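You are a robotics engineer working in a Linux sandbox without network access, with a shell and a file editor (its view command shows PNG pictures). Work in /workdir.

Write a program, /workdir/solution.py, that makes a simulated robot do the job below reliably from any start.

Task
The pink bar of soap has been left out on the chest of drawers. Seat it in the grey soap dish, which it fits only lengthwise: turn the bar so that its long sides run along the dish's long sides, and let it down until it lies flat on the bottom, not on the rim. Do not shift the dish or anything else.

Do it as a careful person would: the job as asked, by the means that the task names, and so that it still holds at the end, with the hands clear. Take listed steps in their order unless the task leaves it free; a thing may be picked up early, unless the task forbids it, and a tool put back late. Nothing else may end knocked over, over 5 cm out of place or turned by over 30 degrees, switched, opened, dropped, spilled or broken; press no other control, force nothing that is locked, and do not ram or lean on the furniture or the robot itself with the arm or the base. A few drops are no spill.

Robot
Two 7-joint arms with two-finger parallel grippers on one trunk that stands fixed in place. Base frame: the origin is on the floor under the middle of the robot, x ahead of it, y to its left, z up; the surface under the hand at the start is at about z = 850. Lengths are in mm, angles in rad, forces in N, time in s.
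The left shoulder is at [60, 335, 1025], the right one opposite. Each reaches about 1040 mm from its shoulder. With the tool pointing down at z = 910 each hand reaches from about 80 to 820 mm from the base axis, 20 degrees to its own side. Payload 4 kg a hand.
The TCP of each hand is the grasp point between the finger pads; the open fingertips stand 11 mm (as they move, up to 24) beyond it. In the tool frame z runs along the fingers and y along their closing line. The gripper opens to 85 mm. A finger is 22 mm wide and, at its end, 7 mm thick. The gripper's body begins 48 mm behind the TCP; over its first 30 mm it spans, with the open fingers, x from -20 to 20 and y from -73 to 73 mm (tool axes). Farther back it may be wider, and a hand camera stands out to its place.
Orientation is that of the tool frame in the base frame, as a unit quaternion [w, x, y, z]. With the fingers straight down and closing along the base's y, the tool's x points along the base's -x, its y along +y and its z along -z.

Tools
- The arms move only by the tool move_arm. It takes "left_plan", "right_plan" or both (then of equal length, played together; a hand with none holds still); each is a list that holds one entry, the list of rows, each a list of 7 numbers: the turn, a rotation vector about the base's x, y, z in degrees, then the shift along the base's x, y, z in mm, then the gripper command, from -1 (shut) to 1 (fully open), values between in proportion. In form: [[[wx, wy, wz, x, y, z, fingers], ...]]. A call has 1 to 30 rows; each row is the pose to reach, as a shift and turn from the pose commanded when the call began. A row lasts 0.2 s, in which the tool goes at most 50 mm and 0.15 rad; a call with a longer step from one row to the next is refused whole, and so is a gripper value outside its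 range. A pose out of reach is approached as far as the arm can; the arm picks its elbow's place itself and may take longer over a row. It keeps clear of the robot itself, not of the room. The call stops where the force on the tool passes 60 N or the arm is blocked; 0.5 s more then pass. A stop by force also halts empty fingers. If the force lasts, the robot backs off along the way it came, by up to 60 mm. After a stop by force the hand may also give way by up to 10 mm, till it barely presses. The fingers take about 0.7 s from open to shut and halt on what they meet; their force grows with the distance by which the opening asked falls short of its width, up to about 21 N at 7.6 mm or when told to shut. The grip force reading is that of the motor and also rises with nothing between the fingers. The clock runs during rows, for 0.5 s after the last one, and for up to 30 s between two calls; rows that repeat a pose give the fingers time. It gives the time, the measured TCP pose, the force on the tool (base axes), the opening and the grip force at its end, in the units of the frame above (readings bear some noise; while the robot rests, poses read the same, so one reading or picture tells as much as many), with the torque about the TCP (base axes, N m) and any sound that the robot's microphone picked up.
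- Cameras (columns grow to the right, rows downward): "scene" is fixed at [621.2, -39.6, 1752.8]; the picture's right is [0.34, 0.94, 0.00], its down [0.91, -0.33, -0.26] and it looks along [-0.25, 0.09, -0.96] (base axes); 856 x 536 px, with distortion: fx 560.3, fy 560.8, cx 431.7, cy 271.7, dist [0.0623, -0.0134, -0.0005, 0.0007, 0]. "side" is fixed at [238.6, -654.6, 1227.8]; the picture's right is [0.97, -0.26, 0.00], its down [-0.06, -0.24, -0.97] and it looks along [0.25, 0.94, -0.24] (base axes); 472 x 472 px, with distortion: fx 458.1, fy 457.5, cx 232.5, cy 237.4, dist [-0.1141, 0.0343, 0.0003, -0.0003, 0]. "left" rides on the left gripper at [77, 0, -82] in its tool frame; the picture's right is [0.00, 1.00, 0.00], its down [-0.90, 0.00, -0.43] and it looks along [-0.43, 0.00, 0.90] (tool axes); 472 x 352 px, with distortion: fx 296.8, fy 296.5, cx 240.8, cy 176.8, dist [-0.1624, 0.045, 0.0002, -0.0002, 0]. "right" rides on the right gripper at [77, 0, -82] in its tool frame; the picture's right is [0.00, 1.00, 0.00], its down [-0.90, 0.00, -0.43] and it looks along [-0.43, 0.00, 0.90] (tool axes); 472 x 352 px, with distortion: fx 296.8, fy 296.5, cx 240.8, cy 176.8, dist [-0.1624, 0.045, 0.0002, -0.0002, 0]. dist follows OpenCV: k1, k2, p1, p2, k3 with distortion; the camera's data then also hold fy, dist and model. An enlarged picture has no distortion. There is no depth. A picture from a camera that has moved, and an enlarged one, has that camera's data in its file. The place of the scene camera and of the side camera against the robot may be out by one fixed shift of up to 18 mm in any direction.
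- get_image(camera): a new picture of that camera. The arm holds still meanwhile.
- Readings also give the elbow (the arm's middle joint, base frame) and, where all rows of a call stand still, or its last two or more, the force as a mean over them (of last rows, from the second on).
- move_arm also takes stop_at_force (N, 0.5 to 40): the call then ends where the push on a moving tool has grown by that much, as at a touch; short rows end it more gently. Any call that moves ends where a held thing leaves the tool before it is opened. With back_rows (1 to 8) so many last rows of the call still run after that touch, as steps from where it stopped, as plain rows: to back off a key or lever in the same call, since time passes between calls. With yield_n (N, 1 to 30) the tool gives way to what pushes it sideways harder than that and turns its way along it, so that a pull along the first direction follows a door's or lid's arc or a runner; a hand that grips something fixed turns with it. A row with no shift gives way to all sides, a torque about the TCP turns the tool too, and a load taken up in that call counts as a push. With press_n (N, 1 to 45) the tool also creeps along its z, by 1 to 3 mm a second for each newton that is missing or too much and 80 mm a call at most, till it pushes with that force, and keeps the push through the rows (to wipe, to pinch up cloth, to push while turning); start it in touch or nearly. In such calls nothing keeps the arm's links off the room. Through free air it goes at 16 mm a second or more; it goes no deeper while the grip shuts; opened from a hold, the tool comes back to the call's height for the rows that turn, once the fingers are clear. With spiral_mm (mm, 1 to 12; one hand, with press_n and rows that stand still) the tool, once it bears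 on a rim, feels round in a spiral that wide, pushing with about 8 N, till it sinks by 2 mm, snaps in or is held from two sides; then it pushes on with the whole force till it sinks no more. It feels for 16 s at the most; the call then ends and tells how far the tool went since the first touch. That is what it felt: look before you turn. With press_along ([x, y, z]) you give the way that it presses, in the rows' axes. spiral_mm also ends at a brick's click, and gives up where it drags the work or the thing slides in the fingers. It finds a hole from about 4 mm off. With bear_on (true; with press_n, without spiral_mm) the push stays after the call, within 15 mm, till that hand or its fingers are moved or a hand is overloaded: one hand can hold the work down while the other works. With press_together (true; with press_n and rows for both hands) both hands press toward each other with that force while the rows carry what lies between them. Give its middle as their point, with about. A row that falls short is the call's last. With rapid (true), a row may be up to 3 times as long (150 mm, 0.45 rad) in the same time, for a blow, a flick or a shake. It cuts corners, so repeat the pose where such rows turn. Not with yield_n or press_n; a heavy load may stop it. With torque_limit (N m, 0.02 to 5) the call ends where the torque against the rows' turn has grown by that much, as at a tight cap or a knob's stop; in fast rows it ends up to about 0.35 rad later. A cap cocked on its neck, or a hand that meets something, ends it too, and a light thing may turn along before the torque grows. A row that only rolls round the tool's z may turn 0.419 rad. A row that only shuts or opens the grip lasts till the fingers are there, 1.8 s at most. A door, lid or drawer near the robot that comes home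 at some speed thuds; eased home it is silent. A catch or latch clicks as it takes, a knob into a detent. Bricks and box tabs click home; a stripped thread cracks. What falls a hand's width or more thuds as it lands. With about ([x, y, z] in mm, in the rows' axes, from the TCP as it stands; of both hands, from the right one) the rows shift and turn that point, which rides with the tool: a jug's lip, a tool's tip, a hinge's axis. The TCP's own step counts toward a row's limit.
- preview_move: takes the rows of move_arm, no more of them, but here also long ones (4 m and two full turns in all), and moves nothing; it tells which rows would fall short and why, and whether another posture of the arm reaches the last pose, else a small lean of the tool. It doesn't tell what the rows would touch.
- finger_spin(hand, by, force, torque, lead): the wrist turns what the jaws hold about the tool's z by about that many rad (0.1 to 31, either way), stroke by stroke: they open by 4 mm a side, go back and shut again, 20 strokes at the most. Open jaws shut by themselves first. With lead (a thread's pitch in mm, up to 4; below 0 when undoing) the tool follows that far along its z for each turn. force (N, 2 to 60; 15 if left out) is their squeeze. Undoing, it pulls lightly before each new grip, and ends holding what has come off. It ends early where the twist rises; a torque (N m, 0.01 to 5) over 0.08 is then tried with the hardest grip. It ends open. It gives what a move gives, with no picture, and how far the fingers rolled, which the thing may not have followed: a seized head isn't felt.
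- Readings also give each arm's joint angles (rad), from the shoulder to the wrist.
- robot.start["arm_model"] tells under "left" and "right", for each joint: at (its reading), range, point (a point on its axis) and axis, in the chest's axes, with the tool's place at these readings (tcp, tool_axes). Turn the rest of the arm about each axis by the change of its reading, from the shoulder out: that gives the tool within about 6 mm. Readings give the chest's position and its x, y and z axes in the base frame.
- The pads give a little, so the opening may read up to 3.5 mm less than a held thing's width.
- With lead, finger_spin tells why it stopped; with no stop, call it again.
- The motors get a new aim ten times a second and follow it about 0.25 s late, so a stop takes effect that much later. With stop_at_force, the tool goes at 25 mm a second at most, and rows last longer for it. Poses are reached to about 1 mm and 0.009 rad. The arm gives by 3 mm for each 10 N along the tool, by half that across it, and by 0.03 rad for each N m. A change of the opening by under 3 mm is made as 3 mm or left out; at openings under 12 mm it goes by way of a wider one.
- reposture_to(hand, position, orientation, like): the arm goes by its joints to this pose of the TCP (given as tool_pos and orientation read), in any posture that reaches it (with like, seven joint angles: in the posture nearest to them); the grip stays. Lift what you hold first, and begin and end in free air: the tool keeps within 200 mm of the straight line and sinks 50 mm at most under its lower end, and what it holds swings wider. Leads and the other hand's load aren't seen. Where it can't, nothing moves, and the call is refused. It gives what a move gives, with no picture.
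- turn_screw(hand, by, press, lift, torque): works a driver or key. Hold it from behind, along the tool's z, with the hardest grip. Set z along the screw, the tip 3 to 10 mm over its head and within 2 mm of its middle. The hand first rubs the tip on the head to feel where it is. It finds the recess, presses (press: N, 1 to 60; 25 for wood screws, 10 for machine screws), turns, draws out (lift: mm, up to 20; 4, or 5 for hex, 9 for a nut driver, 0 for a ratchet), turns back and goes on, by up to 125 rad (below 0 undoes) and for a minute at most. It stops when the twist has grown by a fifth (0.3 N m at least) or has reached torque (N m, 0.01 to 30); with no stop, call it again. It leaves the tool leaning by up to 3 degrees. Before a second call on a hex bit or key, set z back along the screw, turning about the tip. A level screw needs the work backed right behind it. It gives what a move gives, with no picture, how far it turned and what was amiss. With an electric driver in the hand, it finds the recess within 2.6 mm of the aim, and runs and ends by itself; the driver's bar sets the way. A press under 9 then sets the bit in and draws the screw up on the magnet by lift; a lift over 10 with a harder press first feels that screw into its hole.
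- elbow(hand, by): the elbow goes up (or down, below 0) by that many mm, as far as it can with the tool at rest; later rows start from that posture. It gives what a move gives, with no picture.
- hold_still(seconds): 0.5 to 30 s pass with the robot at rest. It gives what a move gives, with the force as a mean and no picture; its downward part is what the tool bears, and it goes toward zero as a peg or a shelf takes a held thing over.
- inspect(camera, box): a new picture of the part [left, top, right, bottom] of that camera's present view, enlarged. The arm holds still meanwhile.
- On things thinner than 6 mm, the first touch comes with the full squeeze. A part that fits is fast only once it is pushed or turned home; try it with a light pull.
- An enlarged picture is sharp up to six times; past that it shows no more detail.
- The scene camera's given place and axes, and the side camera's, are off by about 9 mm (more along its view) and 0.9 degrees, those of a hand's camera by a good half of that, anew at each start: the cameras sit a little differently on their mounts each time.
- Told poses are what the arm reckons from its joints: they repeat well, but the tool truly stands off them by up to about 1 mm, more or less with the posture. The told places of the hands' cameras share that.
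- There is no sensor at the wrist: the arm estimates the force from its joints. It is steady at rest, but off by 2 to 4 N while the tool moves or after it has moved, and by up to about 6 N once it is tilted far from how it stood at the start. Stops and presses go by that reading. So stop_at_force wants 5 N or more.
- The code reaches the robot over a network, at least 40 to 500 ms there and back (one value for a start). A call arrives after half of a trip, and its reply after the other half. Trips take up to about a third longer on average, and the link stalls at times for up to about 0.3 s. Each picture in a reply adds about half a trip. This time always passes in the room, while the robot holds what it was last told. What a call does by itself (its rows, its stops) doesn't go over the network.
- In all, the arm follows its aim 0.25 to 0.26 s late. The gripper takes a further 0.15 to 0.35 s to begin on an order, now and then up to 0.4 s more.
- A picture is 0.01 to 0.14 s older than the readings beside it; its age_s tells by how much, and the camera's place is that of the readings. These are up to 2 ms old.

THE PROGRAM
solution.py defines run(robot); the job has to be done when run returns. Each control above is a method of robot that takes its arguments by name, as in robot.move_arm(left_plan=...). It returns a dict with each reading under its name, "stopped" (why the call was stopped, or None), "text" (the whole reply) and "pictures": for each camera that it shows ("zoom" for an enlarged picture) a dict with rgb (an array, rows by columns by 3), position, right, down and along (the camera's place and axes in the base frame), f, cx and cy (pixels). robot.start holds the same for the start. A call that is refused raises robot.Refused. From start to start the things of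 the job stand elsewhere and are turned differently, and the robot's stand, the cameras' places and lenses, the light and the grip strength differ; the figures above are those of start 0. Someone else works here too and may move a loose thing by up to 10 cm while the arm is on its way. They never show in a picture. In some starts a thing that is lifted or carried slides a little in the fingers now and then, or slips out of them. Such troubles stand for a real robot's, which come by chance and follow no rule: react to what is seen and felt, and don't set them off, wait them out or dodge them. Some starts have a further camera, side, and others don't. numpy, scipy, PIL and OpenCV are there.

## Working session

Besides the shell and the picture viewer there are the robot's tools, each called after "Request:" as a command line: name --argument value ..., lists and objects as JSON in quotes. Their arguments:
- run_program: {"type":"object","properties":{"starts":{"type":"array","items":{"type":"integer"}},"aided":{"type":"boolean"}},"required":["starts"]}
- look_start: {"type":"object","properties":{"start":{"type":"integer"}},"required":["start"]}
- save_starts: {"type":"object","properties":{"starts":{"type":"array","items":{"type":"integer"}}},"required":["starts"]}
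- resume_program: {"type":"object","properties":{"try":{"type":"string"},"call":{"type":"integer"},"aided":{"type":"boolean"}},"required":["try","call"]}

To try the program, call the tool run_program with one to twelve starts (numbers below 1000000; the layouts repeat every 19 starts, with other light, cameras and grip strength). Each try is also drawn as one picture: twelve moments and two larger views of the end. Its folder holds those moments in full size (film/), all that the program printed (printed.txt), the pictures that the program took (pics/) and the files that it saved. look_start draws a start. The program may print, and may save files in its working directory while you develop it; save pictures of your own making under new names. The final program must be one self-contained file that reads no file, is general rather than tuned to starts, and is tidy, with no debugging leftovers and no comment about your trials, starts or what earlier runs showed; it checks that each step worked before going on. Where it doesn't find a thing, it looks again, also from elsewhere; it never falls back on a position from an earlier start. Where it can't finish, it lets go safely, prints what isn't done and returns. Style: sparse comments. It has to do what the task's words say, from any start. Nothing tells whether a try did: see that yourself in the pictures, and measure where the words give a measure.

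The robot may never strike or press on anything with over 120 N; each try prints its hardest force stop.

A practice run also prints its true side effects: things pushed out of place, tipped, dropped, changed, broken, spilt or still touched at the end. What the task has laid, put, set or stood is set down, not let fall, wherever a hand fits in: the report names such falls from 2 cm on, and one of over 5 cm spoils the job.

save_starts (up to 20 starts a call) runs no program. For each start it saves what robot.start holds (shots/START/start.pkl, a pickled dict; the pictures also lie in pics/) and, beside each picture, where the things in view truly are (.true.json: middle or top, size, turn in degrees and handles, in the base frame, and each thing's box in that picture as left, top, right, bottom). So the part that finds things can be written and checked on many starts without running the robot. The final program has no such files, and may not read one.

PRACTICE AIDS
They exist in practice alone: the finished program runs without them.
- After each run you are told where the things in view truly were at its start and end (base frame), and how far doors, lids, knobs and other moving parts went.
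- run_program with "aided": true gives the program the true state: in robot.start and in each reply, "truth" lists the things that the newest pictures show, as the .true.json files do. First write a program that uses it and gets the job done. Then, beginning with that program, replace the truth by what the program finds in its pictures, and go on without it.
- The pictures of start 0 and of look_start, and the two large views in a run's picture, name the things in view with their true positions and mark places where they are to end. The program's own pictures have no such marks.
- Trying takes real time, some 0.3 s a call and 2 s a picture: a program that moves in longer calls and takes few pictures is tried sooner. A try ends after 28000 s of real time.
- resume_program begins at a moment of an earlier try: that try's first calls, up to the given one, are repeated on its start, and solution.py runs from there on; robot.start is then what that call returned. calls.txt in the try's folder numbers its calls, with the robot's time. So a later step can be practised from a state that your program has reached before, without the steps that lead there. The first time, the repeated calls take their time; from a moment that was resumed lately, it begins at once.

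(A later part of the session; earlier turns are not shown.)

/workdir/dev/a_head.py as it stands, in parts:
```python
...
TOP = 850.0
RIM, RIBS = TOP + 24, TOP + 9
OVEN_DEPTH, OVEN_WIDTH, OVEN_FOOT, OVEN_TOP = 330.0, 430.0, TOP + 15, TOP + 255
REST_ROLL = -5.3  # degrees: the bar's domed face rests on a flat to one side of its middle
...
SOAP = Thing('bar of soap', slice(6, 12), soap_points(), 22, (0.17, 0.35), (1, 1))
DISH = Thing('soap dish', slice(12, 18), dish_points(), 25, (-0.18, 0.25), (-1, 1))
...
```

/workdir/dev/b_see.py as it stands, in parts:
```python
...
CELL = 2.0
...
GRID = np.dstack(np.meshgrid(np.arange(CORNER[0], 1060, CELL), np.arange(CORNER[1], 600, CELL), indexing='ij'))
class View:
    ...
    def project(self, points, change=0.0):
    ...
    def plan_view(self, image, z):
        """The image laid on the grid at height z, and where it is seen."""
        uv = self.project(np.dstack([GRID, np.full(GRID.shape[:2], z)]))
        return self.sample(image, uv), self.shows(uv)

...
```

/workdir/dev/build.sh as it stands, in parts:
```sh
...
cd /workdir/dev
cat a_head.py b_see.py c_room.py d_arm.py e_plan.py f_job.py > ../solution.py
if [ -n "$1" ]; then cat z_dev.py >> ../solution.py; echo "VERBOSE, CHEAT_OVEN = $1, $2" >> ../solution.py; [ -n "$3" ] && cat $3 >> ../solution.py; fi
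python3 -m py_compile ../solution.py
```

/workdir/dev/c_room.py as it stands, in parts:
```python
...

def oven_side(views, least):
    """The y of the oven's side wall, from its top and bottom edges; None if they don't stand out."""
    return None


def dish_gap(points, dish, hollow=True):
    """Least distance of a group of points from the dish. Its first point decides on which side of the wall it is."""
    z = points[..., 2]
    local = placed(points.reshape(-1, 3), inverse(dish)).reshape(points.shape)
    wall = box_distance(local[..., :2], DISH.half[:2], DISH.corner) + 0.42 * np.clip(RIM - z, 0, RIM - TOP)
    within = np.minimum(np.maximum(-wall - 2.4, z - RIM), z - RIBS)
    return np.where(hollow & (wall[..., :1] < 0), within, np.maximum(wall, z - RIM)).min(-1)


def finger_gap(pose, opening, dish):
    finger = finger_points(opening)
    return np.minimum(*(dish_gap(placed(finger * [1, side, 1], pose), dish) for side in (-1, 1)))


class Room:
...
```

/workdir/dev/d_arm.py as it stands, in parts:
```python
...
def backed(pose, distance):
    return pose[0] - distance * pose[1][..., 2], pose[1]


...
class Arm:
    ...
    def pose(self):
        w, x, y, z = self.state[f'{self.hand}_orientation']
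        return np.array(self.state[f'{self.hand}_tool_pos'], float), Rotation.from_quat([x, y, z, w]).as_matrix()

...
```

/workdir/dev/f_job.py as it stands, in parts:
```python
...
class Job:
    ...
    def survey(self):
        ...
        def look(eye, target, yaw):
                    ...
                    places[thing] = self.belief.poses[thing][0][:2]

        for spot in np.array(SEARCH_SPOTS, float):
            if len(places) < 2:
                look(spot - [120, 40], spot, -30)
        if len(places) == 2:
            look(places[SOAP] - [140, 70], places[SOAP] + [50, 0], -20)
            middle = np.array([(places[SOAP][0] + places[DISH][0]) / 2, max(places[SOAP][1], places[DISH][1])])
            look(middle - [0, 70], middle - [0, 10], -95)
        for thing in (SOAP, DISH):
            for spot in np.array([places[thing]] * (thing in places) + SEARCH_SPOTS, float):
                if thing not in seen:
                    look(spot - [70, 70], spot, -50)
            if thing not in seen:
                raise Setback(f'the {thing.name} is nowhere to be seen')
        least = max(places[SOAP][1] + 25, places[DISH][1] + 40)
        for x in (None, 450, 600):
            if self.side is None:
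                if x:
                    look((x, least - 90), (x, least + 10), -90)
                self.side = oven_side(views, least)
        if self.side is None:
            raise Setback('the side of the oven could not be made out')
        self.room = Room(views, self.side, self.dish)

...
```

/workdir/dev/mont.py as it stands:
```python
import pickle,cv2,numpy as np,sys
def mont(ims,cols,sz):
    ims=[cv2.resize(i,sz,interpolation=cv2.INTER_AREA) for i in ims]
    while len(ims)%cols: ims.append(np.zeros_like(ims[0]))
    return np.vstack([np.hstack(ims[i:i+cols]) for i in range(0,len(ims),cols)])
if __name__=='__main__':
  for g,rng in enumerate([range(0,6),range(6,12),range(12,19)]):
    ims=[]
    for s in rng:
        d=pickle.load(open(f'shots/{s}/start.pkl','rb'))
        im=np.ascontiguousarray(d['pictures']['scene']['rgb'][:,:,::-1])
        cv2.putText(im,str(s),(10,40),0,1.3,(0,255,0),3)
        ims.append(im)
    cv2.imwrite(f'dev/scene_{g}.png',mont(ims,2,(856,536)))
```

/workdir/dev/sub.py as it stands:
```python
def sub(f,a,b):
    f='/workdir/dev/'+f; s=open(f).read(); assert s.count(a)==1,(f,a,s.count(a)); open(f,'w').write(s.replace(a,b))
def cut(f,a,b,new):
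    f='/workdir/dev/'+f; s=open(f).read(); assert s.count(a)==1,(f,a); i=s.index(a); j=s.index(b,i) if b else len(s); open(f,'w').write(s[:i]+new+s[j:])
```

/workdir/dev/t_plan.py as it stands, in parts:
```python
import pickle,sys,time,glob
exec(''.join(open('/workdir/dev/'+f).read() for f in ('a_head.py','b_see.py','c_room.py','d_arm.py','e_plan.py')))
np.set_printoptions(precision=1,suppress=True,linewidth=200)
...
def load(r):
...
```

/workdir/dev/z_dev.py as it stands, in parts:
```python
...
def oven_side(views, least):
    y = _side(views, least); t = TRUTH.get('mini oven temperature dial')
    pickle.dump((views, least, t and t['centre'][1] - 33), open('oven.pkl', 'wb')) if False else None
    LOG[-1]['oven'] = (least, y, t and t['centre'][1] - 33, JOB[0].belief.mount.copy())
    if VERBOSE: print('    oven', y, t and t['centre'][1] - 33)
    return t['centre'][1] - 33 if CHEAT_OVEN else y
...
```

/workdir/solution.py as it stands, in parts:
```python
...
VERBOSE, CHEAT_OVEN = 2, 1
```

```bash
cd /workdir/dev; python3 - <<'E'
from sub import *
sub('d_arm.py','return pose[0] - distance * pose[1][..., 2], pose[1]','return pose[0] - np.expand_dims(distance, -1) * pose[1][..., 2], pose[1]')
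E
cd ..; python3 dev/t_plan.py runs/013_* runs/014_* | cut -c1-150; cat > /tmp/t7.py <<'E'
import sys; sys.path.insert(0,'dev')
from t_plan import *
from mont import mont
ims=[]
for r in sys.argv[1:]:
    views,least,y0,bar,dish,L=load(r)
    for v in views[:2]:
        im=np.ascontiguousarray((np.exp(v.logs)-12)[...,::-1].clip(0,255).astype(np.uint8))
        for z in (865,1105):
            for u in v.project(np.array([[x,y0,z] for x in range(300,900,40)],float)): cv2.circle(im,tuple(u.round().astype(int)),2,(0,255,0),-1)
        ims.append(im)
cv2.imwrite('dev/m.png',mont(ims,6,(316,236)))
E
python3 /tmp/t7.py runs/014_* runs/013_*
```

```text
runs/013_start24 back 1032.0 grasps 3 direct 3 ease 21.4 seat min 4.7 1.6s best direct True rests 6 [717.4  20.2 865. ] -96 ease 14.4 0.1s
runs/013_start26 back 830.0 grasps 0 direct 0 ease inf seat min 0.0 1.6s drags 400 6.2 [ 79.5 -49.2   0.2] 15 1.8s
runs/013_start4 back 828.0 grasps 66 direct 66 ease 3.1 seat min 0.0 1.5s best direct True rests 166 [449.7  93.1 865. ] -20 ease 3.0 0.9s
runs/013_start6 back 882.0 grasps 20 direct 20 ease 4.6 seat min 1.2 1.5s best direct True rests 30 [609.1 308.8 865. ] 74 ease 4.3 0.2s
runs/013_start8 back 838.0 grasps 0 direct 0 ease inf seat min 0.6 1.5s drags 306 5.5 [ 39.  -31.3   0. ] 0 3.7s
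runs/013_start9 back 836.0 grasps 25 direct 25 ease 3.9 seat min 0.0 1.6s best direct True rests 42 [667.7  70.9 865. ] 12 ease 2.7 0.3s
runs/014_start10 back 782.0 grasps 49 direct 49 ease 3.3 seat min 0.0 1.5s best direct True rests 150 [422.7 156.3 865. ] 131 ease 2.1 0.9s
runs/014_start11 back 780.0 grasps 38 direct 37 ease 5.1 seat min 0.0 1.6s best direct True rests 166 [449.2  80.9 865. ] 130 ease 2.0 1.0s
runs/014_start12 back 780.0 grasps 48 direct 45 ease 3.0 seat min 0.0 1.6s best direct True rests 93 [423.1  96.5 865. ] -149 ease 2.5 0.6s
runs/014_start13 back 830.0 grasps 34 direct 28 ease 6.7 seat min 0.5 1.6s best direct True rests 65 [420.3  53.5 865. ] -49 ease 3.3 0.4s
runs/014_start14 back 782.0 grasps 83 direct 82 ease 1.6 seat min 0.0 1.5s best direct True rests 141 [506.2 113.5 865. ] 9 ease 1.5 0.8s
runs/014_start15 back 780.0 grasps 85 direct 22 ease 4.9 seat min 1.4 1.5s best direct True rests 166 [326.2  95.7 865. ] 165 ease 4.9 0.9s
runs/014_start16 back 828.0 grasps 78 direct 78 ease 2.0 seat min 0.0 1.6s best direct True rests 99 [369.7  29.2 865. ] 114 ease 2.0 0.6s
runs/014_start17 back 834.0 grasps 62 direct 62 ease 1.4 seat min 0.2 1.7s best direct True rests 73 [506.1  55.1 865. ] 126 ease 1.5 0.5s
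runs/014_start18 back 790.0 grasps 20 direct 20 ease 8.0 seat min 0.0 1.6s best direct True rests 7 [547.1 104.2 865. ] 87 ease 3.1 0.1s
```

View /workdir/dev/m.png

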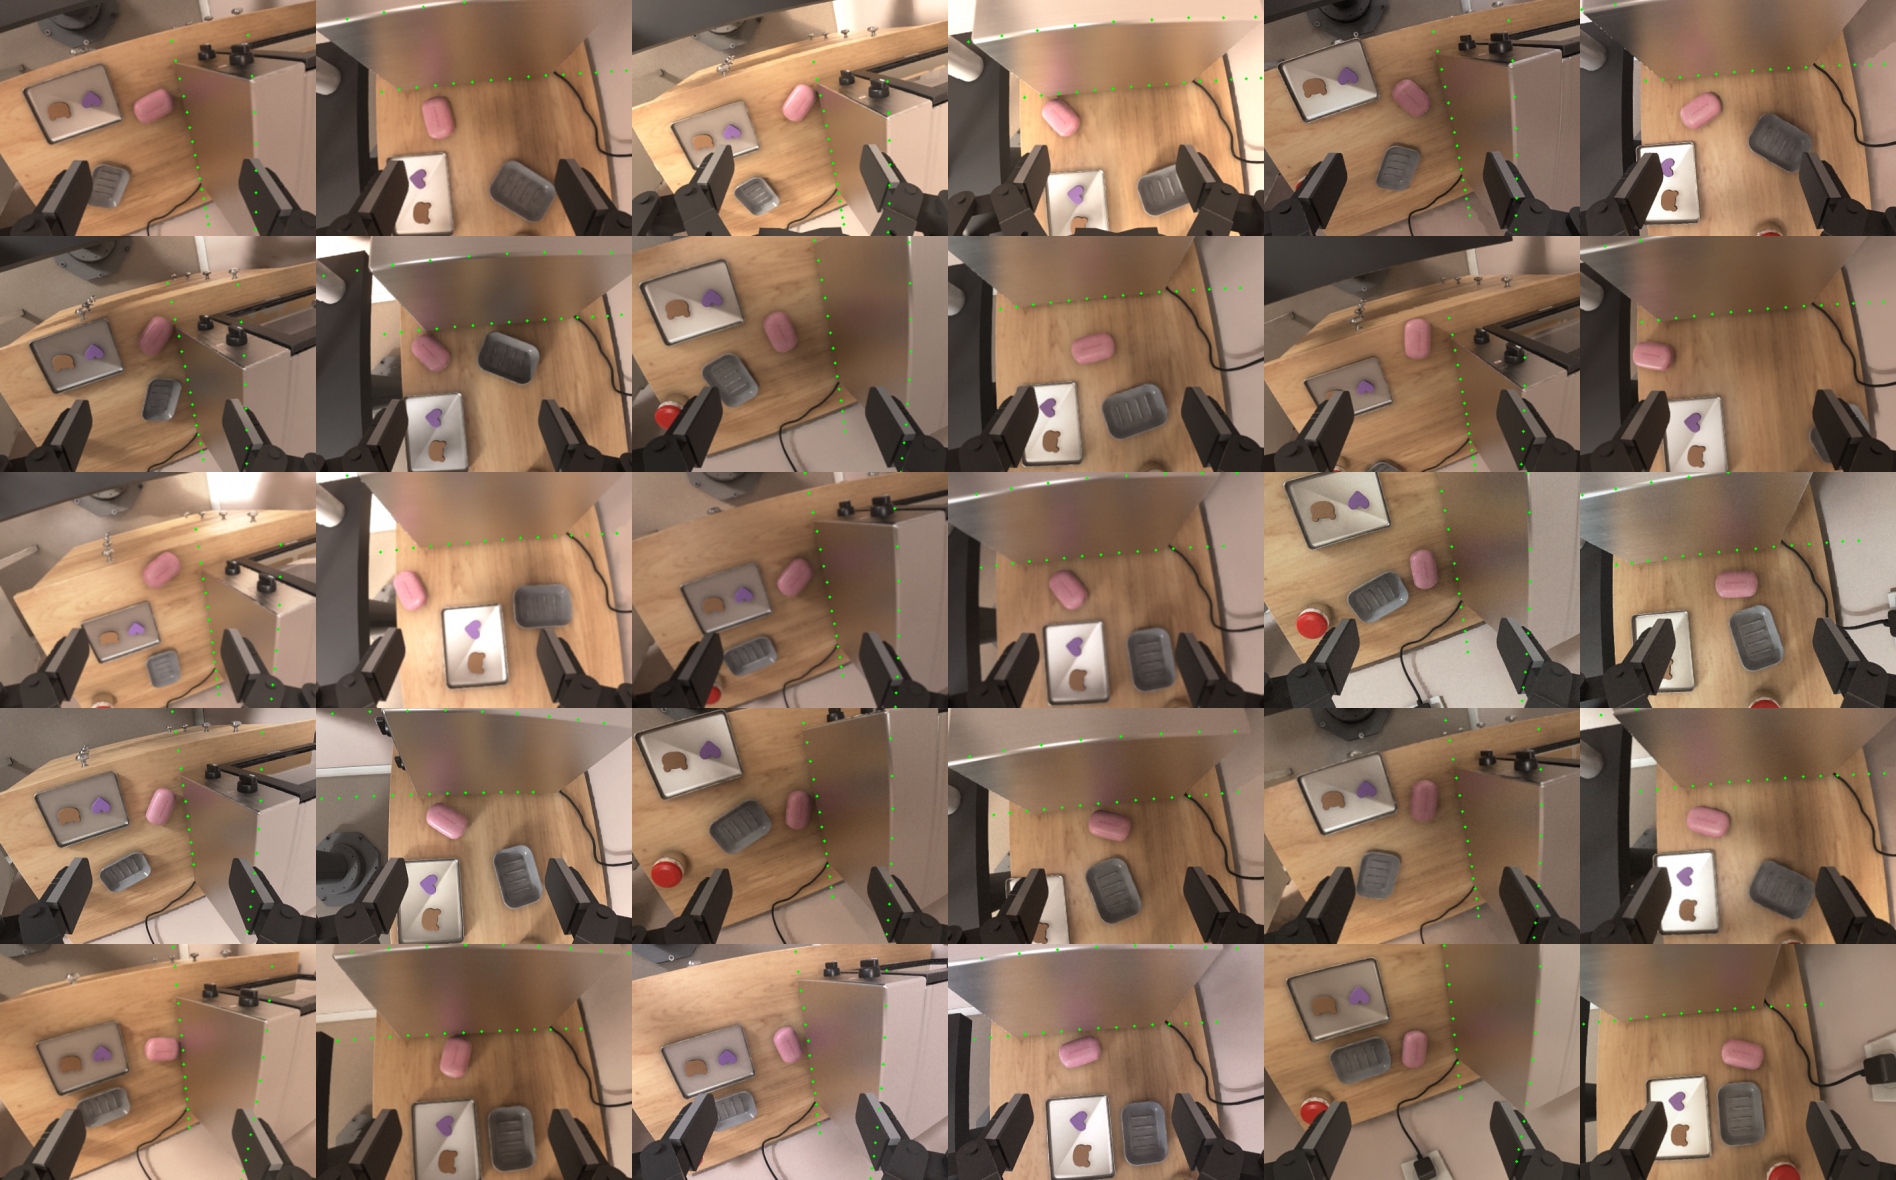

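```bash
cd /workdir; cat > /tmp/t8.py <<'E'
import sys; sys.path.insert(0,'dev')
from t_plan import *
def prof(view):
    grey,seen=view.plan_view(np.dstack([view.tint@np.float32([-1,1]),view.logs.mean(-1)]),OVEN_TOP)
    k=np.float32([[-1,-1,-1,0,0,0,1,1,1]])/3
    step=cv2.filter2D(grey,-1,k); seen=cv2.erode(seen.astype(np.uint8),np.ones((1,9)))>0
    return (np.clip(step[...,0]/0.15,-1,1)*seen).sum(0)*CELL,(np.clip(step[...,1]/0.15,-1,1)*seen).sum(0)*CELL
Y=GRID[0,:,1]
for r in sys.argv[1:]:
    views,least,y0,bar,dish,L=load(r); o=[]
    P=np.array([prof(v) for v in views])
    for s in [P[0,0],P[1,0],P[:,0].sum(0),P[:,1].sum(0)]:
        s=s*(Y>least); i=s.argmax(); near=abs(Y-Y[i])<=8; w=np.maximum(s-0.6*s[i],0)*near; o.append('%+5.1f %3.0f/%3.0f'%((Y@w)/w.sum()-y0,s[i],s[abs(Y-Y[i])>14].max()))
    print(r[5:].ljust(12),len(views),'%4.0f'%(y0-least),*o,sep=' | ')
E
python3 /tmp/t8.py runs/012_* runs/013_* runs/014_*
```

```text
012_start0   | 2 |   26 |  -5.0  47/ 39 |  -3.9 228/ 19 |  -4.0 270/ 55 |  -1.9 407/ 35
012_start1   | 2 |   44 | -31.5  44/ 22 |  -5.1 210/ 68 |  -4.8 197/ 86 |  -4.9 238/ 99
012_start2   | 2 |   27 |  -6.0  78/ 54 |  -6.4 214/ 30 |  -6.3 290/ 83 |  -5.2 382/ 36
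012_start3   | 3 |   35 |  -4.7 166/ 17 |  -7.0  84/ 18 |  -5.9 247/ 32 |  -4.9 242/ 85
012_start5   | 2 |   38 |  -4.0  86/ 28 |  -7.0 171/ 18 |  -6.6 254/ 46 |  -6.5 356/ 31
012_start7   | 3 |   24 |  -4.0   1/  0 |  -5.0 150/ 31 |  -6.3 404/ 18 |  -5.1 491/ 59
013_start24  | 2 |   37 |  -3.6  61/ 34 |  -8.0 133/ 19 |  -6.1 183/ 54 |  -3.4 263/ 62
013_start26  | 2 |   24 |  -5.1 165/ 20 |  -7.7 222/  1 |  -6.5 373/  9 |  -5.6 474/ 61
013_start4   | 2 |   57 |  -3.0  89/ 44 | -37.1  29/ 17 |  -2.5  87/ 69 |  -7.2 149/ 44
013_start6   | 2 |   28 |  -6.5  93/ 45 | -10.6 181/ 15 | -10.1 257/ 45 |  -9.6 371/ 46
013_start8   | 2 |   25 |  -3.8 109/ 26 |  -9.3 160/  0 |  -7.6 220/ 26 |  -7.7 366/ 51
013_start9   | 2 |   80 |  -2.6 172/ 28 | -55.7  32/ 30 |  -2.6 172/ 60 |  -2.2 216/ 45
014_start10  | 2 |   45 |  -6.7  84/ 34 |  -7.9 111/ 53 |  -8.0 194/ 68 |  -5.5 236/ 51
014_start11  | 2 |   28 | -18.9  48/ 17 |  -6.0 259/ 26 |  -6.4 286/ 42 |  -4.1 363/ 42
014_start12  | 2 |   55 |  -8.1  99/ 54 | -42.3  53/ 17 | -49.1  97/ 95 |  -8.3 156/ 75
014_start13  | 2 |   28 | -11.6  44/ 22 |  -4.5 201/ 61 |  -5.6 237/ 48 |  -2.1 318/ 49
014_start14  | 2 |   87 |  -3.8 169/ 50 | -69.5  52/ 26 |  -3.8 169/ 84 |  -3.1 176/ 55
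014_start15  | 3 |   54 | -52.7  75/ 64 |  -8.5  47/ 43 | -52.5  91/ 87 |  -7.8 111/ 69
014_start16  | 2 |   71 | -68.3  46/ 38 | -68.0  57/ 47 | -68.4 103/ 49 |  -6.2 112/ 58
014_start17  | 2 |   46 |  -4.8  98/ 57 |  -8.6 198/ 48 |  -7.6 276/ 82 |  -6.5 362/ 64
014_start18  | 2 |   48 |  -2.4 150/ 30 |  -7.6 107/ 40 |  -5.3 227/ 65 |  -4.5 282/ 21
```

```bash
cd /workdir; cat > /tmp/t8.py <<'E'
import sys; sys.path.insert(0,'dev')
from t_plan import *
def prof(view,k,a,b):
    grey,seen=view.plan_view(np.dstack([view.tint@np.float32([-1,1])/a,view.logs.mean(-1)/b]),1097)
    k=np.float32([k]); k/=k[k>0].sum()
    step=cv2.filter2D(grey,-1,k); seen=cv2.erode(seen.astype(np.uint8),np.ones(k.shape))>0
    return (np.clip(step.min(-1),0,1)**2*seen).sum(0)*CELL
Y=GRID[0,:,1]
for r in sys.argv[1:]:
    views,least,y0,bar,dish,L=load(r); o=[]
    for k,a,b in (([-1,-1,-1,0,0,0,1,1,1],.15,.2),([-1,-1,0,1,1],.1,.15),([-1,-1,0,0,0,1,1],.1,.2),([-1,-1,0,0,0,1,1],.07,.25)):
        s=sum(prof(v,k,a,b) for v in views)
        s=s*(Y>least); i=s.argmax(); near=abs(Y-Y[i])<=10; w=np.maximum(s-0.5*s[i],0)*near; o.append('%+5.1f %3.0f/%3.0f'%((Y@w)/w.sum()-y0,s[i],s[abs(Y-Y[i])>14].max()))
    print(r[5:].ljust(12),len(views),'%4.0f'%(y0-least),*o,sep=' | ')
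E
python3 /tmp/t8.py runs/012_* runs/013_* runs/014_*
```

```text
012_start0   | 2 |   26 |  +2.9 293/ 15 |  +3.1 316/ 15 |  +3.2 313/ 22 |  +3.3 315/ 26
012_start1   | 2 |   44 |  +2.2 237/ 40 |  +3.2 255/ 41 |  +3.0 255/ 42 |  +3.3 254/ 44
012_start2   | 2 |   27 |  +1.6 307/ 10 |  +2.7 333/ 17 |  +2.3 329/ 16 |  +2.3 333/ 18
012_start3   | 3 |   35 |  +2.1 250/  8 |  +3.6 275/  6 |  +3.1 266/  8 |  +3.2 258/  7
012_start5   | 2 |   38 |  +1.8 293/  7 |  +3.7 329/ 10 |  +2.9 331/ 12 |  +3.0 330/ 12
012_start7   | 3 |   24 |  +0.2 381/ 12 |  +1.1 414/ 18 |  +0.8 408/ 17 |  +0.8 414/ 20
013_start24  | 2 |   37 |  +2.8 160/ 15 |  +4.0 231/ 21 |  +3.5 226/ 22 |  +3.7 227/ 19
013_start26  | 2 |   24 |  +0.7 367/ 13 |  +0.7 383/ 13 |  +0.8 394/ 20 |  +0.9 388/ 22
013_start4   | 2 |   57 |  +2.9  99/ 17 |  +4.4 114/ 15 |  +3.4 109/ 22 |  +3.1 101/ 29
013_start6   | 2 |   28 |  -0.8 192/ 29 |  +2.2 309/ 29 |  +1.1 293/ 33 |  +1.1 291/ 36
013_start8   | 2 |   25 |  +1.3 197/ 16 |  +2.6 357/ 14 |  +1.7 337/ 14 |  +1.9 341/ 13
013_start9   | 2 |   80 |  +6.4 154/  8 |  +4.8 142/  9 |  +6.4 185/ 12 |  +6.2 195/ 11
014_start10  | 2 |   45 |  +1.4 183/ 24 |  +2.4 216/ 28 |  +2.0 209/ 33 |  +1.9 223/ 33
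014_start11  | 2 |   28 |  +0.9 290/ 29 |  +1.6 326/ 29 |  +1.3 326/ 29 |  +1.4 328/ 30
014_start12  | 2 |   55 |  -1.8 108/ 23 |  -0.2 131/ 21 |  -1.2 132/ 23 |  -1.4 134/ 21
014_start13  | 2 |   28 |  +1.8 255/ 64 |  +2.6 264/ 64 |  +2.2 273/ 65 |  +2.3 266/ 65
014_start14  | 2 |   87 |  +4.3 172/ 20 |  +4.6 181/ 14 |  +4.6 184/ 22 |  +4.9 175/ 20
014_start15  | 3 |   54 |  -0.5  36/ 36 |  +2.1  70/ 40 |  +0.5  68/ 41 |  +0.4  82/ 41
014_start16  | 2 |   71 |  +1.8  76/ 26 |  +3.0  99/ 22 |  +2.5  97/ 30 |  +2.6  98/ 33
014_start17  | 2 |   46 |  +0.9 276/ 10 |  +1.6 354/ 12 |  +1.1 348/ 13 |  +1.3 356/ 15
014_start18  | 2 |   48 |  +3.6 195/ 13 |  +3.9 228/ 11 |  +4.0 231/ 16 |  +4.1 229/ 15
```

```bash
cd /workdir/dev; python3 - <<'E'
from sub import *
cut('c_room.py','def oven_side(views, least):','def dish_gap','''def oven_side(views, least):
    """The y of the oven's side wall; None if it doesn't stand out.

    The wall mirrors the wood, so its upper edge shows as a long, straight step to a brighter grey.
    """
    y, length = GRID[0, :, 1], 0
    across = np.float32([[-0.5, -0.5, 0, 0.5, 0.5]])
    for view in views:
        image = np.dstack([view.tint @ DISH.contrast / 0.1, view.logs.mean(-1) / 0.15])
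        image, seen = view.plan_view(image, OVEN_TOP - 5)
        step = np.clip(cv2.filter2D(image, -1, across).min(-1), 0, 1) ** 2
        length += CELL * (step * cv2.erode(seen.astype(np.uint8), np.ones(across.shape))).sum(0) * (y > least)
    near = abs(y - y[length.argmax()]) < 15
    if length.max() < max(130, 2 * length[~near].max()):
        return None
    return np.average(y, weights=near * np.maximum(length - length.max() / 2, 0))


''')
sub('a_head.py','OVEN_DEPTH, OVEN_WIDTH, OVEN_FOOT, OVEN_TOP = 330.0, 430.0, TOP + 15, TOP + 255','OVEN_TOP = TOP + 255')
sub('f_job.py','look(middle - [0, 70], middle - [0, 10], -95)','look(middle - [0, 30], middle + [0, 15], -95)')
cut('f_job.py','        least = max(places[SOAP][1] + 25','        if self.side is None:\n            raise','''        least = max(places[SOAP][1] + 20, places[DISH][1] + 35)
        for x, y in (None, None), (550, least), (650, least + 100), (500, least + 180):
            if self.side is None:
                if x:
                    look((x, y - 30), (x, y + 20), -90)
                self.side = oven_side(views, least)
''')
sub('z_dev.py',"    if VERBOSE: print('    oven', y, t and t['centre'][1] - 33)","    if VERBOSE: print('  oven', y and round(y, 1), t and t['centre'][1] - 33)")
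E
cd ..; cat > /tmp/t9.py <<'E'
import sys; sys.path.insert(0,'dev')
from t_plan import *
o=[]
for r in sys.argv[1:]:
    views,least,y0,bar,dish,L=load(r); y=oven_side(views,least); o.append(y and round(float(y-y0),1))
print(o)
E
python3 /tmp/t9.py runs/012_* runs/013_* runs/014_*; dev/build.sh 2 0 && echo built
```

```text
[1.0, 1.0, 0.5, 0.6, 0.4, -1.1, 1.3, -1.5, None, -1.2, -0.4, 1.6, 0.1, -0.5, None, 0.4, 1.3, None, None, -0.7, 1.6]
built
```

Request:
run_program --starts '[29,30,31,32,34,35,36,37]' --aided true

```text
start 29: the program ran to its end; ended at 80 s after 52 calls; force stops 0; side effects: none; picture: runs/015_start29/film.png
truly, at the start (base frame, mm): bar of soap middle [424.0, 156.0, 865.0], turned 100.0 degrees; soap dish middle [578.0, -8.0, 862.0], turned 142.0 degrees; mini oven temperature dial middle [333.0, 258.0, 1042.0], turned to -0.0 degrees (shut 0.0, open 270.0); dial middle [570.0, -130.0, 898.0], turned to 0.0 degrees (shut 0.0, open 355.0); kitchen timer middle [570.0, -130.0, 867.0], turned -90.0 degrees; polymer clay bear middle [371.0, -35.0, 857.0], turned -100.0 degrees; mini oven timer dial middle [333.0, 258.0, 944.0], turned to 0.0 degrees (shut 0.0, open 270.0); small baking tin middle [370.0, 0.0, 857.0], turned 90.0 degrees; polymer clay heart middle [369.0, 35.0, 857.0], turned -100.0 degrees; mini oven door middle [347.0, 479.0, 993.0], turned to -0.0 degrees (shut 0.0, open 88.0); mini oven plug middle [788.0, 50.0, 1050.0], turned -90.0 degrees; mini oven cord middle [743.0, 122.0, 890.0]
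truly, at the end (base frame, mm): bar of soap middle [581.0, -9.0, 874.0], turned 142.0 degrees; soap dish middle [578.0, -8.0, 862.0], turned 142.0 degrees; mini oven temperature dial middle [333.0, 258.0, 1042.0], turned to -0.0 degrees (shut 0.0, open 270.0); mini oven plug middle [788.0, 50.0, 1050.0], turned -90.0 degrees; mini oven door middle [347.0, 479.0, 993.0], turned to -0.0 degrees (shut 0.0, open 88.0); dial middle [570.0, -130.0, 898.0], turned to 0.0 degrees (shut 0.0, open 355.0); kitchen timer middle [570.0, -130.0, 867.0], turned -90.0 degrees; mini oven timer dial middle [333.0, 258.0, 944.0], turned to 0.0 degrees (shut 0.0, open 270.0); polymer clay bear middle [371.0, -35.0, 857.0], turned -100.0 degrees; mini oven cord middle [743.0, 122.0, 890.0]; small baking tin middle [370.0, 0.0, 857.0], turned 90.0 degrees; polymer clay heart middle [369.0, 35.0, 857.0], turned -100.0 degrees
truly, parts that move: mini oven temperature dial turns from 0 (shut) to 270 (open) degrees: -0 at the start, -0 to -0 on the way, -0 at the end; dial turns from 0 (shut) to 355 (open) degrees: 0 at the start, 0 to 0 on the way, 0 at the end; mini oven timer dial turns from 0 (shut) to 270 (open) degrees: 0 at the start, 0 to 0 on the way, 0 at the end; mini oven door turns from 0 (shut) to 88 (open) degrees: -0 at the start, -0 to -0 on the way, -0 at the end; top chest drawer slides from 0 (shut) to 393 (open) mm: 0 at the start, 0 to 0 on the way, 0 at the end; second chest drawer slides from 0 (shut) to 393 (open) mm: 0 at the start, 0 to 0 on the way, 0 at the end
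  oven 224.8 225.0
  pick t42 w 53.2 [477 161 901] y97 t0 [578  -8 862] y142 t0
  seat t57 w 59.5 [581  -9 874] y142 t0 [578  -8 862] y142 t0
The bar of soap lies flat in the dish.
cpu 7

start 30: the program ran to its end; ended at 61 s after 55 calls; force stops 0; side effects: none; picture: runs/015_start30/film.png
truly, at the start (base frame, mm): bar of soap middle [381.0, 122.0, 865.0], turned 130.0 degrees; soap dish middle [595.0, -48.0, 862.0], turned 14.0 degrees; mini oven temperature dial middle [333.0, 209.0, 1042.0], turned to -0.0 degrees (shut 0.0, open 270.0); mini oven timer dial middle [333.0, 209.0, 944.0], turned to 0.0 degrees (shut 0.0, open 270.0); mini oven door middle [347.0, 429.0, 993.0], turned to -0.0 degrees (shut 0.0, open 88.0); polymer clay bear middle [401.0, -115.0, 857.0], turned -100.0 degrees; small baking tin middle [400.0, -80.0, 857.0], turned 90.0 degrees; polymer clay heart middle [399.0, -45.0, 857.0], turned -100.0 degrees; dial middle [600.0, -210.0, 898.0], turned to 0.0 degrees (shut 0.0, open 355.0); kitchen timer middle [600.0, -210.0, 867.0], turned -90.0 degrees; mini oven plug middle [788.0, 0.0, 1050.0], turned -90.0 degrees; top chest drawer middle [460.0, 200.0, 721.0], slid to 0.0 (shut 0.0, open 393.0); mini oven cord middle [743.0, 73.0, 890.0]
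truly, at the end (base frame, mm): bar of soap middle [595.0, -46.0, 874.0], turned 14.0 degrees; soap dish middle [595.0, -48.0, 862.0], turned 14.0 degrees; mini oven plug middle [788.0, 0.0, 1050.0], turned -90.0 degrees; mini oven door middle [347.0, 429.0, 993.0], turned to -0.0 degrees (shut 0.0, open 88.0); mini oven temperature dial middle [333.0, 209.0, 1042.0], turned to -0.0 degrees (shut 0.0, open 270.0); dial middle [600.0, -210.0, 898.0], turned to 0.0 degrees (shut 0.0, open 355.0); kitchen timer middle [600.0, -210.0, 867.0], turned -90.0 degrees; mini oven timer dial middle [333.0, 209.0, 944.0], turned to 0.0 degrees (shut 0.0, open 270.0); mini oven cord middle [743.0, 73.0, 890.0]; polymer clay bear middle [401.0, -115.0, 857.0], turned -100.0 degrees; polymer clay heart middle [399.0, -45.0, 857.0], turned -100.0 degrees; small baking tin middle [400.0, -80.0, 857.0], turned 90.0 degrees
truly, parts that move: mini oven temperature dial turns from 0 (shut) to 270 (open) degrees: -0 at the start, -0 to -0 on the way, -0 at the end; mini oven timer dial turns from 0 (shut) to 270 (open) degrees: 0 at the start, 0 to 0 on the way, 0 at the end; mini oven door turns from 0 (shut) to 88 (open) degrees: -0 at the start, -0 to -0 on the way, -0 at the end; dial turns from 0 (shut) to 355 (open) degrees: 0 at the start, 0 to 0 on the way, 0 at the end; top chest drawer slides from 0 (shut) to 393 (open) mm: 0 at the start, 0 to 0 on the way, 0 at the end; second chest drawer slides from 0 (shut) to 393 (open) mm: 0 at the start, 0 to 0 on the way, 0 at the end
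  oven 174.3 176.0
  pick t29 w 53.9 [345  83 903] y125 t1 [595 -48 862] y14 t0
  seat t48 w 59.5 [595 -46 874] y14 t0 [595 -48 862] y14 t0
The bar of soap lies flat in the dish.
cpu 8

start 31: the program ran to its end; ended at 81 s after 52 calls; force stops 0; side effects: none; picture: runs/015_start31/film.png
truly, at the start (base frame, mm): bar of soap middle [424.0, 98.0, 865.0], turned -149.0 degrees; soap dish middle [582.0, 16.0, 862.0], turned 144.0 degrees; mini oven temperature dial middle [333.0, 209.0, 1042.0], turned to -0.0 degrees (shut 0.0, open 270.0); mini oven timer dial middle [333.0, 209.0, 944.0], turned to 0.0 degrees (shut 0.0, open 270.0); polymer clay bear middle [340.0, -85.0, 857.0], turned -100.0 degrees; small baking tin middle [339.0, -50.0, 857.0], turned 90.0 degrees; polymer clay heart middle [338.0, -15.0, 857.0], turned -100.0 degrees; dial middle [539.0, -180.0, 898.0], turned to 0.0 degrees (shut 0.0, open 355.0); mini oven door middle [347.0, 429.0, 993.0], turned to -0.0 degrees (shut 0.0, open 88.0); kitchen timer middle [539.0, -180.0, 867.0], turned -90.0 degrees
truly, at the end (base frame, mm): bar of soap middle [581.0, 15.0, 874.0], turned 144.0 degrees; soap dish middle [582.0, 16.0, 862.0], turned 144.0 degrees; mini oven plug middle [788.0, 0.0, 1050.0], turned -90.0 degrees; mini oven door middle [347.0, 429.0, 993.0], turned to -0.0 degrees (shut 0.0, open 88.0); mini oven temperature dial middle [333.0, 209.0, 1042.0], turned to -0.0 degrees (shut 0.0, open 270.0); dial middle [539.0, -180.0, 898.0], turned to 0.0 degrees (shut 0.0, open 355.0); kitchen timer middle [539.0, -180.0, 867.0], turned -90.0 degrees; mini oven cord middle [743.0, 73.0, 890.0]; mini oven timer dial middle [333.0, 209.0, 944.0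], turned to 0.0 degrees (shut 0.0, open 270.0); polymer clay heart middle [338.0, -15.0, 857.0], turned -100.0 degrees; polymer clay bear middle [340.0, -85.0, 857.0], turned -100.0 degrees; small baking tin middle [339.0, -50.0, 857.0], turned 90.0 degrees
truly, parts that move: mini oven temperature dial turns from 0 (shut) to 270 (open) degrees: -0 at the start, -0 to -0 on the way, -0 at the end; mini oven timer dial turns from 0 (shut) to 270 (open) degrees: 0 at the start, 0 to 0 on the way, 0 at the end; dial turns from 0 (shut) to 355 (open) degrees: 0 at the start, 0 to 0 on the way, 0 at the end; mini oven door turns from 0 (shut) to 88 (open) degrees: -0 at the start, -0 to -0 on the way, -0 at the end; top chest drawer slides from 0 (shut) to 393 (open) mm: 0 at the start, 0 to 0 on the way, 0 at the end; second chest drawer slides from 0 (shut) to 393 (open) mm: 0 at the start, 0 to 0 on the way, 0 at the end
  oven 175.4 176.0
  pick t41 w 54.3 [349  85 902] y-148 t0 [582  16 862] y144 t0
  seat t58 w 59.5 [581  15 874] y144 t0 [582  16 862] y144 t0
The bar of soap lies flat in the dish.
cpu 8

start 32: the program ran to its end; ended at 66 s after 52 calls; force stops 0; side effects: none; picture: runs/015_start32/film.png
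truly, at the start (base frame, mm): bar of soap middle [403.0, 73.0, 865.0], turned -49.0 degrees; soap dish middle [567.0, 46.0, 862.0], turned -27.0 degrees; mini oven temperature dial middle [383.0, 158.0, 1042.0], turned to -0.0 degrees (shut 0.0, open 270.0); polymer clay heart middle [397.0, -65.0, 857.0], turned -100.0 degrees; mini oven timer dial middle [383.0, 158.0, 944.0], turned to 0.0 degrees (shut 0.0, open 270.0); polymer clay bear middle [399.0, -135.0, 857.0], turned -100.0 degrees; small baking tin middle [398.0, -100.0, 857.0], turned 90.0 degrees; mini oven door middle [397.0, 379.0, 993.0], turned to -0.0 degrees (shut 0.0, open 88.0); dial middle [598.0, -230.0, 898.0], turned to 0.0 degrees (shut 0.0, open 355.0); kitchen timer middle [598.0, -230.0, 867.0], turned -90.0 degrees; mini oven cord middle [793.0, 22.0, 890.0]; top chest drawer middle [510.0, 150.0, 721.0], slid to 0.0 (shut 0.0, open 393.0)
truly, at the end (base frame, mm): bar of soap middle [569.0, 43.0, 874.0], turned -28.0 degrees; soap dish middle [567.0, 45.0, 862.0], turned -27.0 degrees; mini oven temperature dial middle [383.0, 158.0, 1042.0], turned to -0.0 degrees (shut 0.0, open 270.0); mini oven door middle [397.0, 379.0, 993.0], turned to -0.0 degrees (shut 0.0, open 88.0); mini oven timer dial middle [383.0, 158.0, 944.0], turned to 0.0 degrees (shut 0.0, open 270.0); dial middle [598.0, -230.0, 898.0], turned to 0.0 degrees (shut 0.0, open 355.0); polymer clay heart middle [397.0, -65.0, 857.0], turned -100.0 degrees; mini oven cord middle [793.0, 22.0, 890.0]; small baking tin middle [398.0, -100.0, 857.0], turned 90.0 degrees; polymer clay bear middle [399.0, -135.0, 857.0], turned -100.0 degrees; kitchen timer middle [598.0, -230.0, 867.0], turned -90.0 degrees
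truly, parts that move: mini oven temperature dial turns from 0 (shut) to 270 (open) degrees: -0 at the start, -0 to -0 on the way, -0 at the end; mini oven timer dial turns from 0 (shut) to 270 (open) degrees: 0 at the start, 0 to 0 on the way, 0 at the end; mini oven door turns from 0 (shut) to 88 (open) degrees: -0 at the start, -0 to -0 on the way, -0 at the end; dial turns from 0 (shut) to 355 (open) degrees: 0 at the start, 0 to 0 on the way, 0 at the end; top chest drawer slides from 0 (shut) to 393 (open) mm: 0 at the start, 0 to 0 on the way, 0 at the end; second chest drawer slides from 0 (shut) to 393 (open) mm: 0 at the start, 0 to 0 on the way, 0 at the end
  oven 124.6 125.0
  pick t36 w 53.2 [452  64 903] y-47 t2 [567  46 862] y-27 t0
  seat t48 w 58.5 [569  43 874] y-28 t0 [567  45 862] y-27 t0
The bar of soap lies flat in the dish.
cpu 7

start 34: the program ran to its end; ended at 63 s after 49 calls; force stops 0; side effects: none; picture: runs/015_start34/film.png
truly, at the start (base frame, mm): bar of soap middle [326.0, 98.0, 865.0], turned 165.0 degrees; soap dish middle [698.0, -99.0, 862.0], turned 25.0 degrees; mini oven temperature dial middle [333.0, 209.0, 1042.0], turned to -0.0 degrees (shut 0.0, open 270.0); mini oven timer dial middle [333.0, 209.0, 944.0], turned to 0.0 degrees (shut 0.0, open 270.0); polymer clay bear middle [401.0, -117.0, 857.0], turned -100.0 degrees; small baking tin middle [400.0, -82.0, 857.0], turned 90.0 degrees; polymer clay heart middle [399.0, -47.0, 857.0], turned -100.0 degrees; mini oven door middle [347.0, 429.0, 993.0], turned to -0.0 degrees (shut 0.0, open 88.0); dial middle [600.0, -212.0, 898.0], turned to 0.0 degrees (shut 0.0, open 355.0); kitchen timer middle [600.0, -212.0, 867.0], turned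 -90.0 degrees
truly, at the end (base frame, mm): bar of soap middle [698.0, -101.0, 874.0], turned 24.0 degrees; soap dish middle [698.0, -99.0, 862.0], turned 25.0 degrees; mini oven plug middle [788.0, 0.0, 1050.0], turned -90.0 degrees; mini oven door middle [347.0, 429.0, 993.0], turned to -0.0 degrees (shut 0.0, open 88.0); dial middle [600.0, -212.0, 898.0], turned to 0.0 degrees (shut 0.0, open 355.0); mini oven temperature dial middle [333.0, 209.0, 1042.0], turned to -0.0 degrees (shut 0.0, open 270.0); kitchen timer middle [600.0, -212.0, 867.0], turned -90.0 degrees; mini oven timer dial middle [333.0, 209.0, 944.0], turned to 0.0 degrees (shut 0.0, open 270.0); mini oven cord middle [743.0, 73.0, 890.0]; polymer clay bear middle [401.0, -117.0, 857.0], turned -100.0 degrees; small baking tin middle [400.0, -82.0, 857.0], turned 90.0 degrees; polymer clay heart middle [399.0, -47.0, 857.0], turned -100.0 degrees
truly, parts that move: mini oven temperature dial turns from 0 (shut) to 270 (open) degrees: -0 at the start, -0 to -0 on the way, -0 at the end; mini oven timer dial turns from 0 (shut) to 270 (open) degrees: 0 at the start, 0 to 0 on the way, 0 at the end; mini oven door turns from 0 (shut) to 88 (open) degrees: -0 at the start, -0 to -0 on the way, -0 at the end; dial turns from 0 (shut) to 355 (open) degrees: 0 at the start, 0 to 0 on the way, 0 at the end; top chest drawer slides from 0 (shut) to 393 (open) mm: 0 at the start, 0 to 0 on the way, 0 at the end; second chest drawer slides from 0 (shut) to 393 (open) mm: 0 at the start, 0 to 0 on the way, 0 at the end
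  oven 175.5 176.0
  pick t30 w 53.2 [326  99 903] y165 t1 [698 -99 862] y25 t0
  seat t48 w 59.6 [ 698 -101  874] y24 t0 [698 -99 862] y25 t0
The bar of soap lies flat in the dish.
cpu 8

start 35: the program ran to its end; ended at 58 s after 46 calls; force stops 0; side effects: none; picture: runs/015_start35/film.png
truly, at the start (base frame, mm): bar of soap middle [370.0, 29.0, 865.0], turned 114.0 degrees; soap dish middle [648.0, -30.0, 862.0], turned 177.0 degrees; mini oven temperature dial middle [383.0, 159.0, 1042.0], turned to -0.0 degrees (shut 0.0, open 270.0); mini oven timer dial middle [383.0, 159.0, 944.0], turned to 0.0 degrees (shut 0.0, open 270.0); polymer clay bear middle [499.0, -135.0, 857.0], turned -100.0 degrees; small baking tin middle [498.0, -100.0, 857.0], turned 90.0 degrees; polymer clay heart middle [497.0, -65.0, 857.0], turned -100.0 degrees; mini oven door middle [397.0, 379.0, 993.0], turned to -0.0 degrees (shut 0.0, open 88.0); dial middle [698.0, -230.0, 898.0], turned to 0.0 degrees (shut 0.0, open 355.0); kitchen timer middle [698.0, -230.0, 867.0], turned -90.0 degrees; mini oven plug middle [838.0, -50.0, 1050.0], turned -90.0 degrees
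truly, at the end (base frame, mm): bar of soap middle [650.0, -27.0, 874.0], turned 178.0 degrees; soap dish middle [648.0, -30.0, 862.0], turned 177.0 degrees; mini oven plug middle [838.0, -50.0, 1050.0], turned -90.0 degrees; mini oven door middle [397.0, 379.0, 993.0], turned to -0.0 degrees (shut 0.0, open 88.0); dial middle [698.0, -230.0, 898.0], turned to 0.0 degrees (shut 0.0, open 355.0); mini oven cord middle [793.0, 23.0, 890.0]; kitchen timer middle [698.0, -230.0, 867.0], turned -90.0 degrees; polymer clay heart middle [497.0, -65.0, 857.0], turned -100.0 degrees; mini oven temperature dial middle [383.0, 159.0, 1042.0], turned to -0.0 degrees (shut 0.0, open 270.0); polymer clay bear middle [499.0, -135.0, 857.0], turned -100.0 degrees; small baking tin middle [498.0, -100.0, 857.0], turned 90.0 degrees; mini oven timer dial middle [383.0, 159.0, 944.0], turned to 0.0 degrees (shut 0.0, open 270.0)
truly, parts that move: mini oven temperature dial turns from 0 (shut) to 270 (open) degrees: -0 at the start, -0 to -0 on the way, -0 at the end; mini oven timer dial turns from 0 (shut) to 270 (open) degrees: 0 at the start, 0 to 0 on the way, 0 at the end; mini oven door turns from 0 (shut) to 88 (open) degrees: -0 at the start, -0 to -0 on the way, -0 at the end; dial turns from 0 (shut) to 355 (open) degrees: 0 at the start, 0 to 0 on the way, 0 at the end; top chest drawer slides from 0 (shut) to 393 (open) mm: 0 at the start, 0 to 0 on the way, 0 at the end; second chest drawer slides from 0 (shut) to 393 (open) mm: 0 at the start, 0 to 0 on the way, 0 at the end
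  oven 125.9 126.0
  pick t30 w 54.1 [369  29 902] y114 t2 [648 -30 862] y177 t0
  seat t43 w 59.3 [650 -27 874] y178 t11 [648 -30 862] y177 t0
The bar of soap lies flat in the dish.
cpu 7

start 36: the program ran to its end; ended at 61 s after 46 calls; force stops 0; side effects: none; picture: runs/015_start36/film.png
truly, at the start (base frame, mm): bar of soap middle [505.0, 55.0, 865.0], turned 125.0 degrees; soap dish middle [663.0, -103.0, 862.0], turned 94.0 degrees; mini oven temperature dial middle [383.0, 159.0, 1042.0], turned to -0.0 degrees (shut 0.0, open 270.0); mini oven timer dial middle [383.0, 159.0, 944.0], turned to 0.0 degrees (shut 0.0, open 270.0); mini oven door middle [397.0, 379.0, 993.0], turned to -0.0 degrees (shut 0.0, open 88.0); polymer clay bear middle [509.0, -135.0, 857.0], turned -100.0 degrees; small baking tin middle [508.0, -100.0, 857.0], turned 90.0 degrees; polymer clay heart middle [507.0, -65.0, 857.0], turned -100.0 degrees; dial middle [708.0, -230.0, 898.0], turned to 0.0 degrees (shut 0.0, open 355.0); kitchen timer middle [708.0, -230.0, 867.0], turned -90.0 degrees
truly, at the end (base frame, mm): bar of soap middle [665.0, -103.0, 874.0], turned 94.0 degrees; soap dish middle [663.0, -103.0, 862.0], turned 94.0 degrees; mini oven plug middle [838.0, -50.0, 1050.0], turned -90.0 degrees; dial middle [708.0, -230.0, 898.0], turned to 0.0 degrees (shut 0.0, open 355.0); mini oven door middle [397.0, 379.0, 993.0], turned to -0.0 degrees (shut 0.0, open 88.0); kitchen timer middle [708.0, -230.0, 867.0], turned -90.0 degrees; mini oven temperature dial middle [383.0, 159.0, 1042.0], turned to -0.0 degrees (shut 0.0, open 270.0); polymer clay bear middle [509.0, -135.0, 857.0], turned -100.0 degrees; small baking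 tin middle [508.0, -100.0, 857.0], turned 90.0 degrees; polymer clay heart middle [507.0, -65.0, 857.0], turned -100.0 degrees; mini oven cord middle [793.0, 23.0, 890.0]; mini oven timer dial middle [383.0, 159.0, 944.0], turned to 0.0 degrees (shut 0.0, open 270.0)
truly, parts that move: mini oven temperature dial turns from 0 (shut) to 270 (open) degrees: -0 at the start, -0 to -0 on the way, -0 at the end; mini oven timer dial turns from 0 (shut) to 270 (open) degrees: 0 at the start, 0 to 0 on the way, 0 at the end; mini oven door turns from 0 (shut) to 88 (open) degrees: -0 at the start, -0 to -0 on the way, -0 at the end; dial turns from 0 (shut) to 355 (open) degrees: 0 at the start, 0 to 0 on the way, 0 at the end; top chest drawer slides from 0 (shut) to 393 (open) mm: 0 at the start, 0 to 0 on the way, 0 at the end; second chest drawer slides from 0 (shut) to 393 (open) mm: 0 at the start, 0 to 0 on the way, 0 at the end
  oven 124.4 126.0
  pick t30 w 53.3 [504  55 902] y125 t1 [ 663 -103  862] y94 t0
  seat t42 w 58.7 [ 665 -103  874] y94 t0 [ 663 -103  862] y94 t0
The bar of soap lies flat in the dish.
cpu 7

start 37: the program ran to its end; ended at 55 s after 45 calls; force stops 0; side effects: none; picture: runs/015_start37/film.png
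truly, at the start (base frame, mm): bar of soap middle [572.0, 102.0, 865.0], turned -4.0 degrees; soap dish middle [601.0, -12.0, 862.0], turned 103.0 degrees; mini oven temperature dial middle [333.0, 209.0, 1042.0], turned to -0.0 degrees (shut 0.0, open 270.0); mini oven timer dial middle [333.0, 209.0, 944.0], turned to 0.0 degrees (shut 0.0, open 270.0); mini oven door middle [347.0, 429.0, 993.0], turned to -0.0 degrees (shut 0.0, open 88.0); polymer clay bear middle [401.0, -61.0, 857.0], turned -100.0 degrees; small baking tin middle [400.0, -26.0, 857.0], turned 90.0 degrees; polymer clay heart middle [399.0, 9.0, 857.0], turned -100.0 degrees; dial middle [600.0, -156.0, 898.0], turned to 0.0 degrees (shut 0.0, open 355.0); kitchen timer middle [600.0, -156.0, 867.0], turned -90.0 degrees; top chest drawer middle [460.0, 200.0, 721.0], slid to 0.0 (shut 0.0, open 393.0); mini oven plug middle [788.0, 0.0, 1050.0], turned -90.0 degrees
truly, at the end (base frame, mm): bar of soap middle [603.0, -9.0, 874.0], turned -78.0 degrees; soap dish middle [602.0, -12.0, 862.0], turned 103.0 degrees; mini oven plug middle [788.0, 0.0, 1050.0], turned -90.0 degrees; mini oven door middle [347.0, 429.0, 993.0], turned to -0.0 degrees (shut 0.0, open 88.0); dial middle [600.0, -156.0, 898.0], turned to 0.0 degrees (shut 0.0, open 355.0); mini oven temperature dial middle [333.0, 209.0, 1042.0], turned to -0.0 degrees (shut 0.0, open 270.0); kitchen timer middle [600.0, -156.0, 867.0], turned -90.0 degrees; mini oven cord middle [743.0, 73.0, 890.0]; mini oven timer dial middle [333.0, 209.0, 944.0], turned to 0.0 degrees (shut 0.0, open 270.0); polymer clay bear middle [401.0, -61.0, 857.0], turned -100.0 degrees; small baking tin middle [400.0, -26.0, 857.0], turned 90.0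 degrees; polymer clay heart middle [399.0, 9.0, 857.0], turned -100.0 degrees
truly, parts that move: mini oven temperature dial turns from 0 (shut) to 270 (open) degrees: -0 at the start, -0 to -0 on the way, -0 at the end; mini oven timer dial turns from 0 (shut) to 270 (open) degrees: 0 at the start, 0 to 0 on the way, 0 at the end; mini oven door turns from 0 (shut) to 88 (open) degrees: -0 at the start, -0 to -0 on the way, -0 at the end; dial turns from 0 (shut) to 355 (open) degrees: 0 at the start, 0 to 0 on the way, 0 at the end; top chest drawer slides from 0 (shut) to 393 (open) mm: 0 at the start, 0 to 0 on the way, 0 at the end; second chest drawer slides from 0 (shut) to 393 (open) mm: 0 at the start, 0 to 0 on the way, 0 at the end
  oven 174.2 176.0
  pick t29 w 54.4 [572 102 902] y-4 t1 [601 -12 862] y103 t0
  seat t44 w 59.2 [603  -9 874] y-78 t0 [602 -12 862] y103 t0
The bar of soap lies flat in the dish.
cpu 7
```

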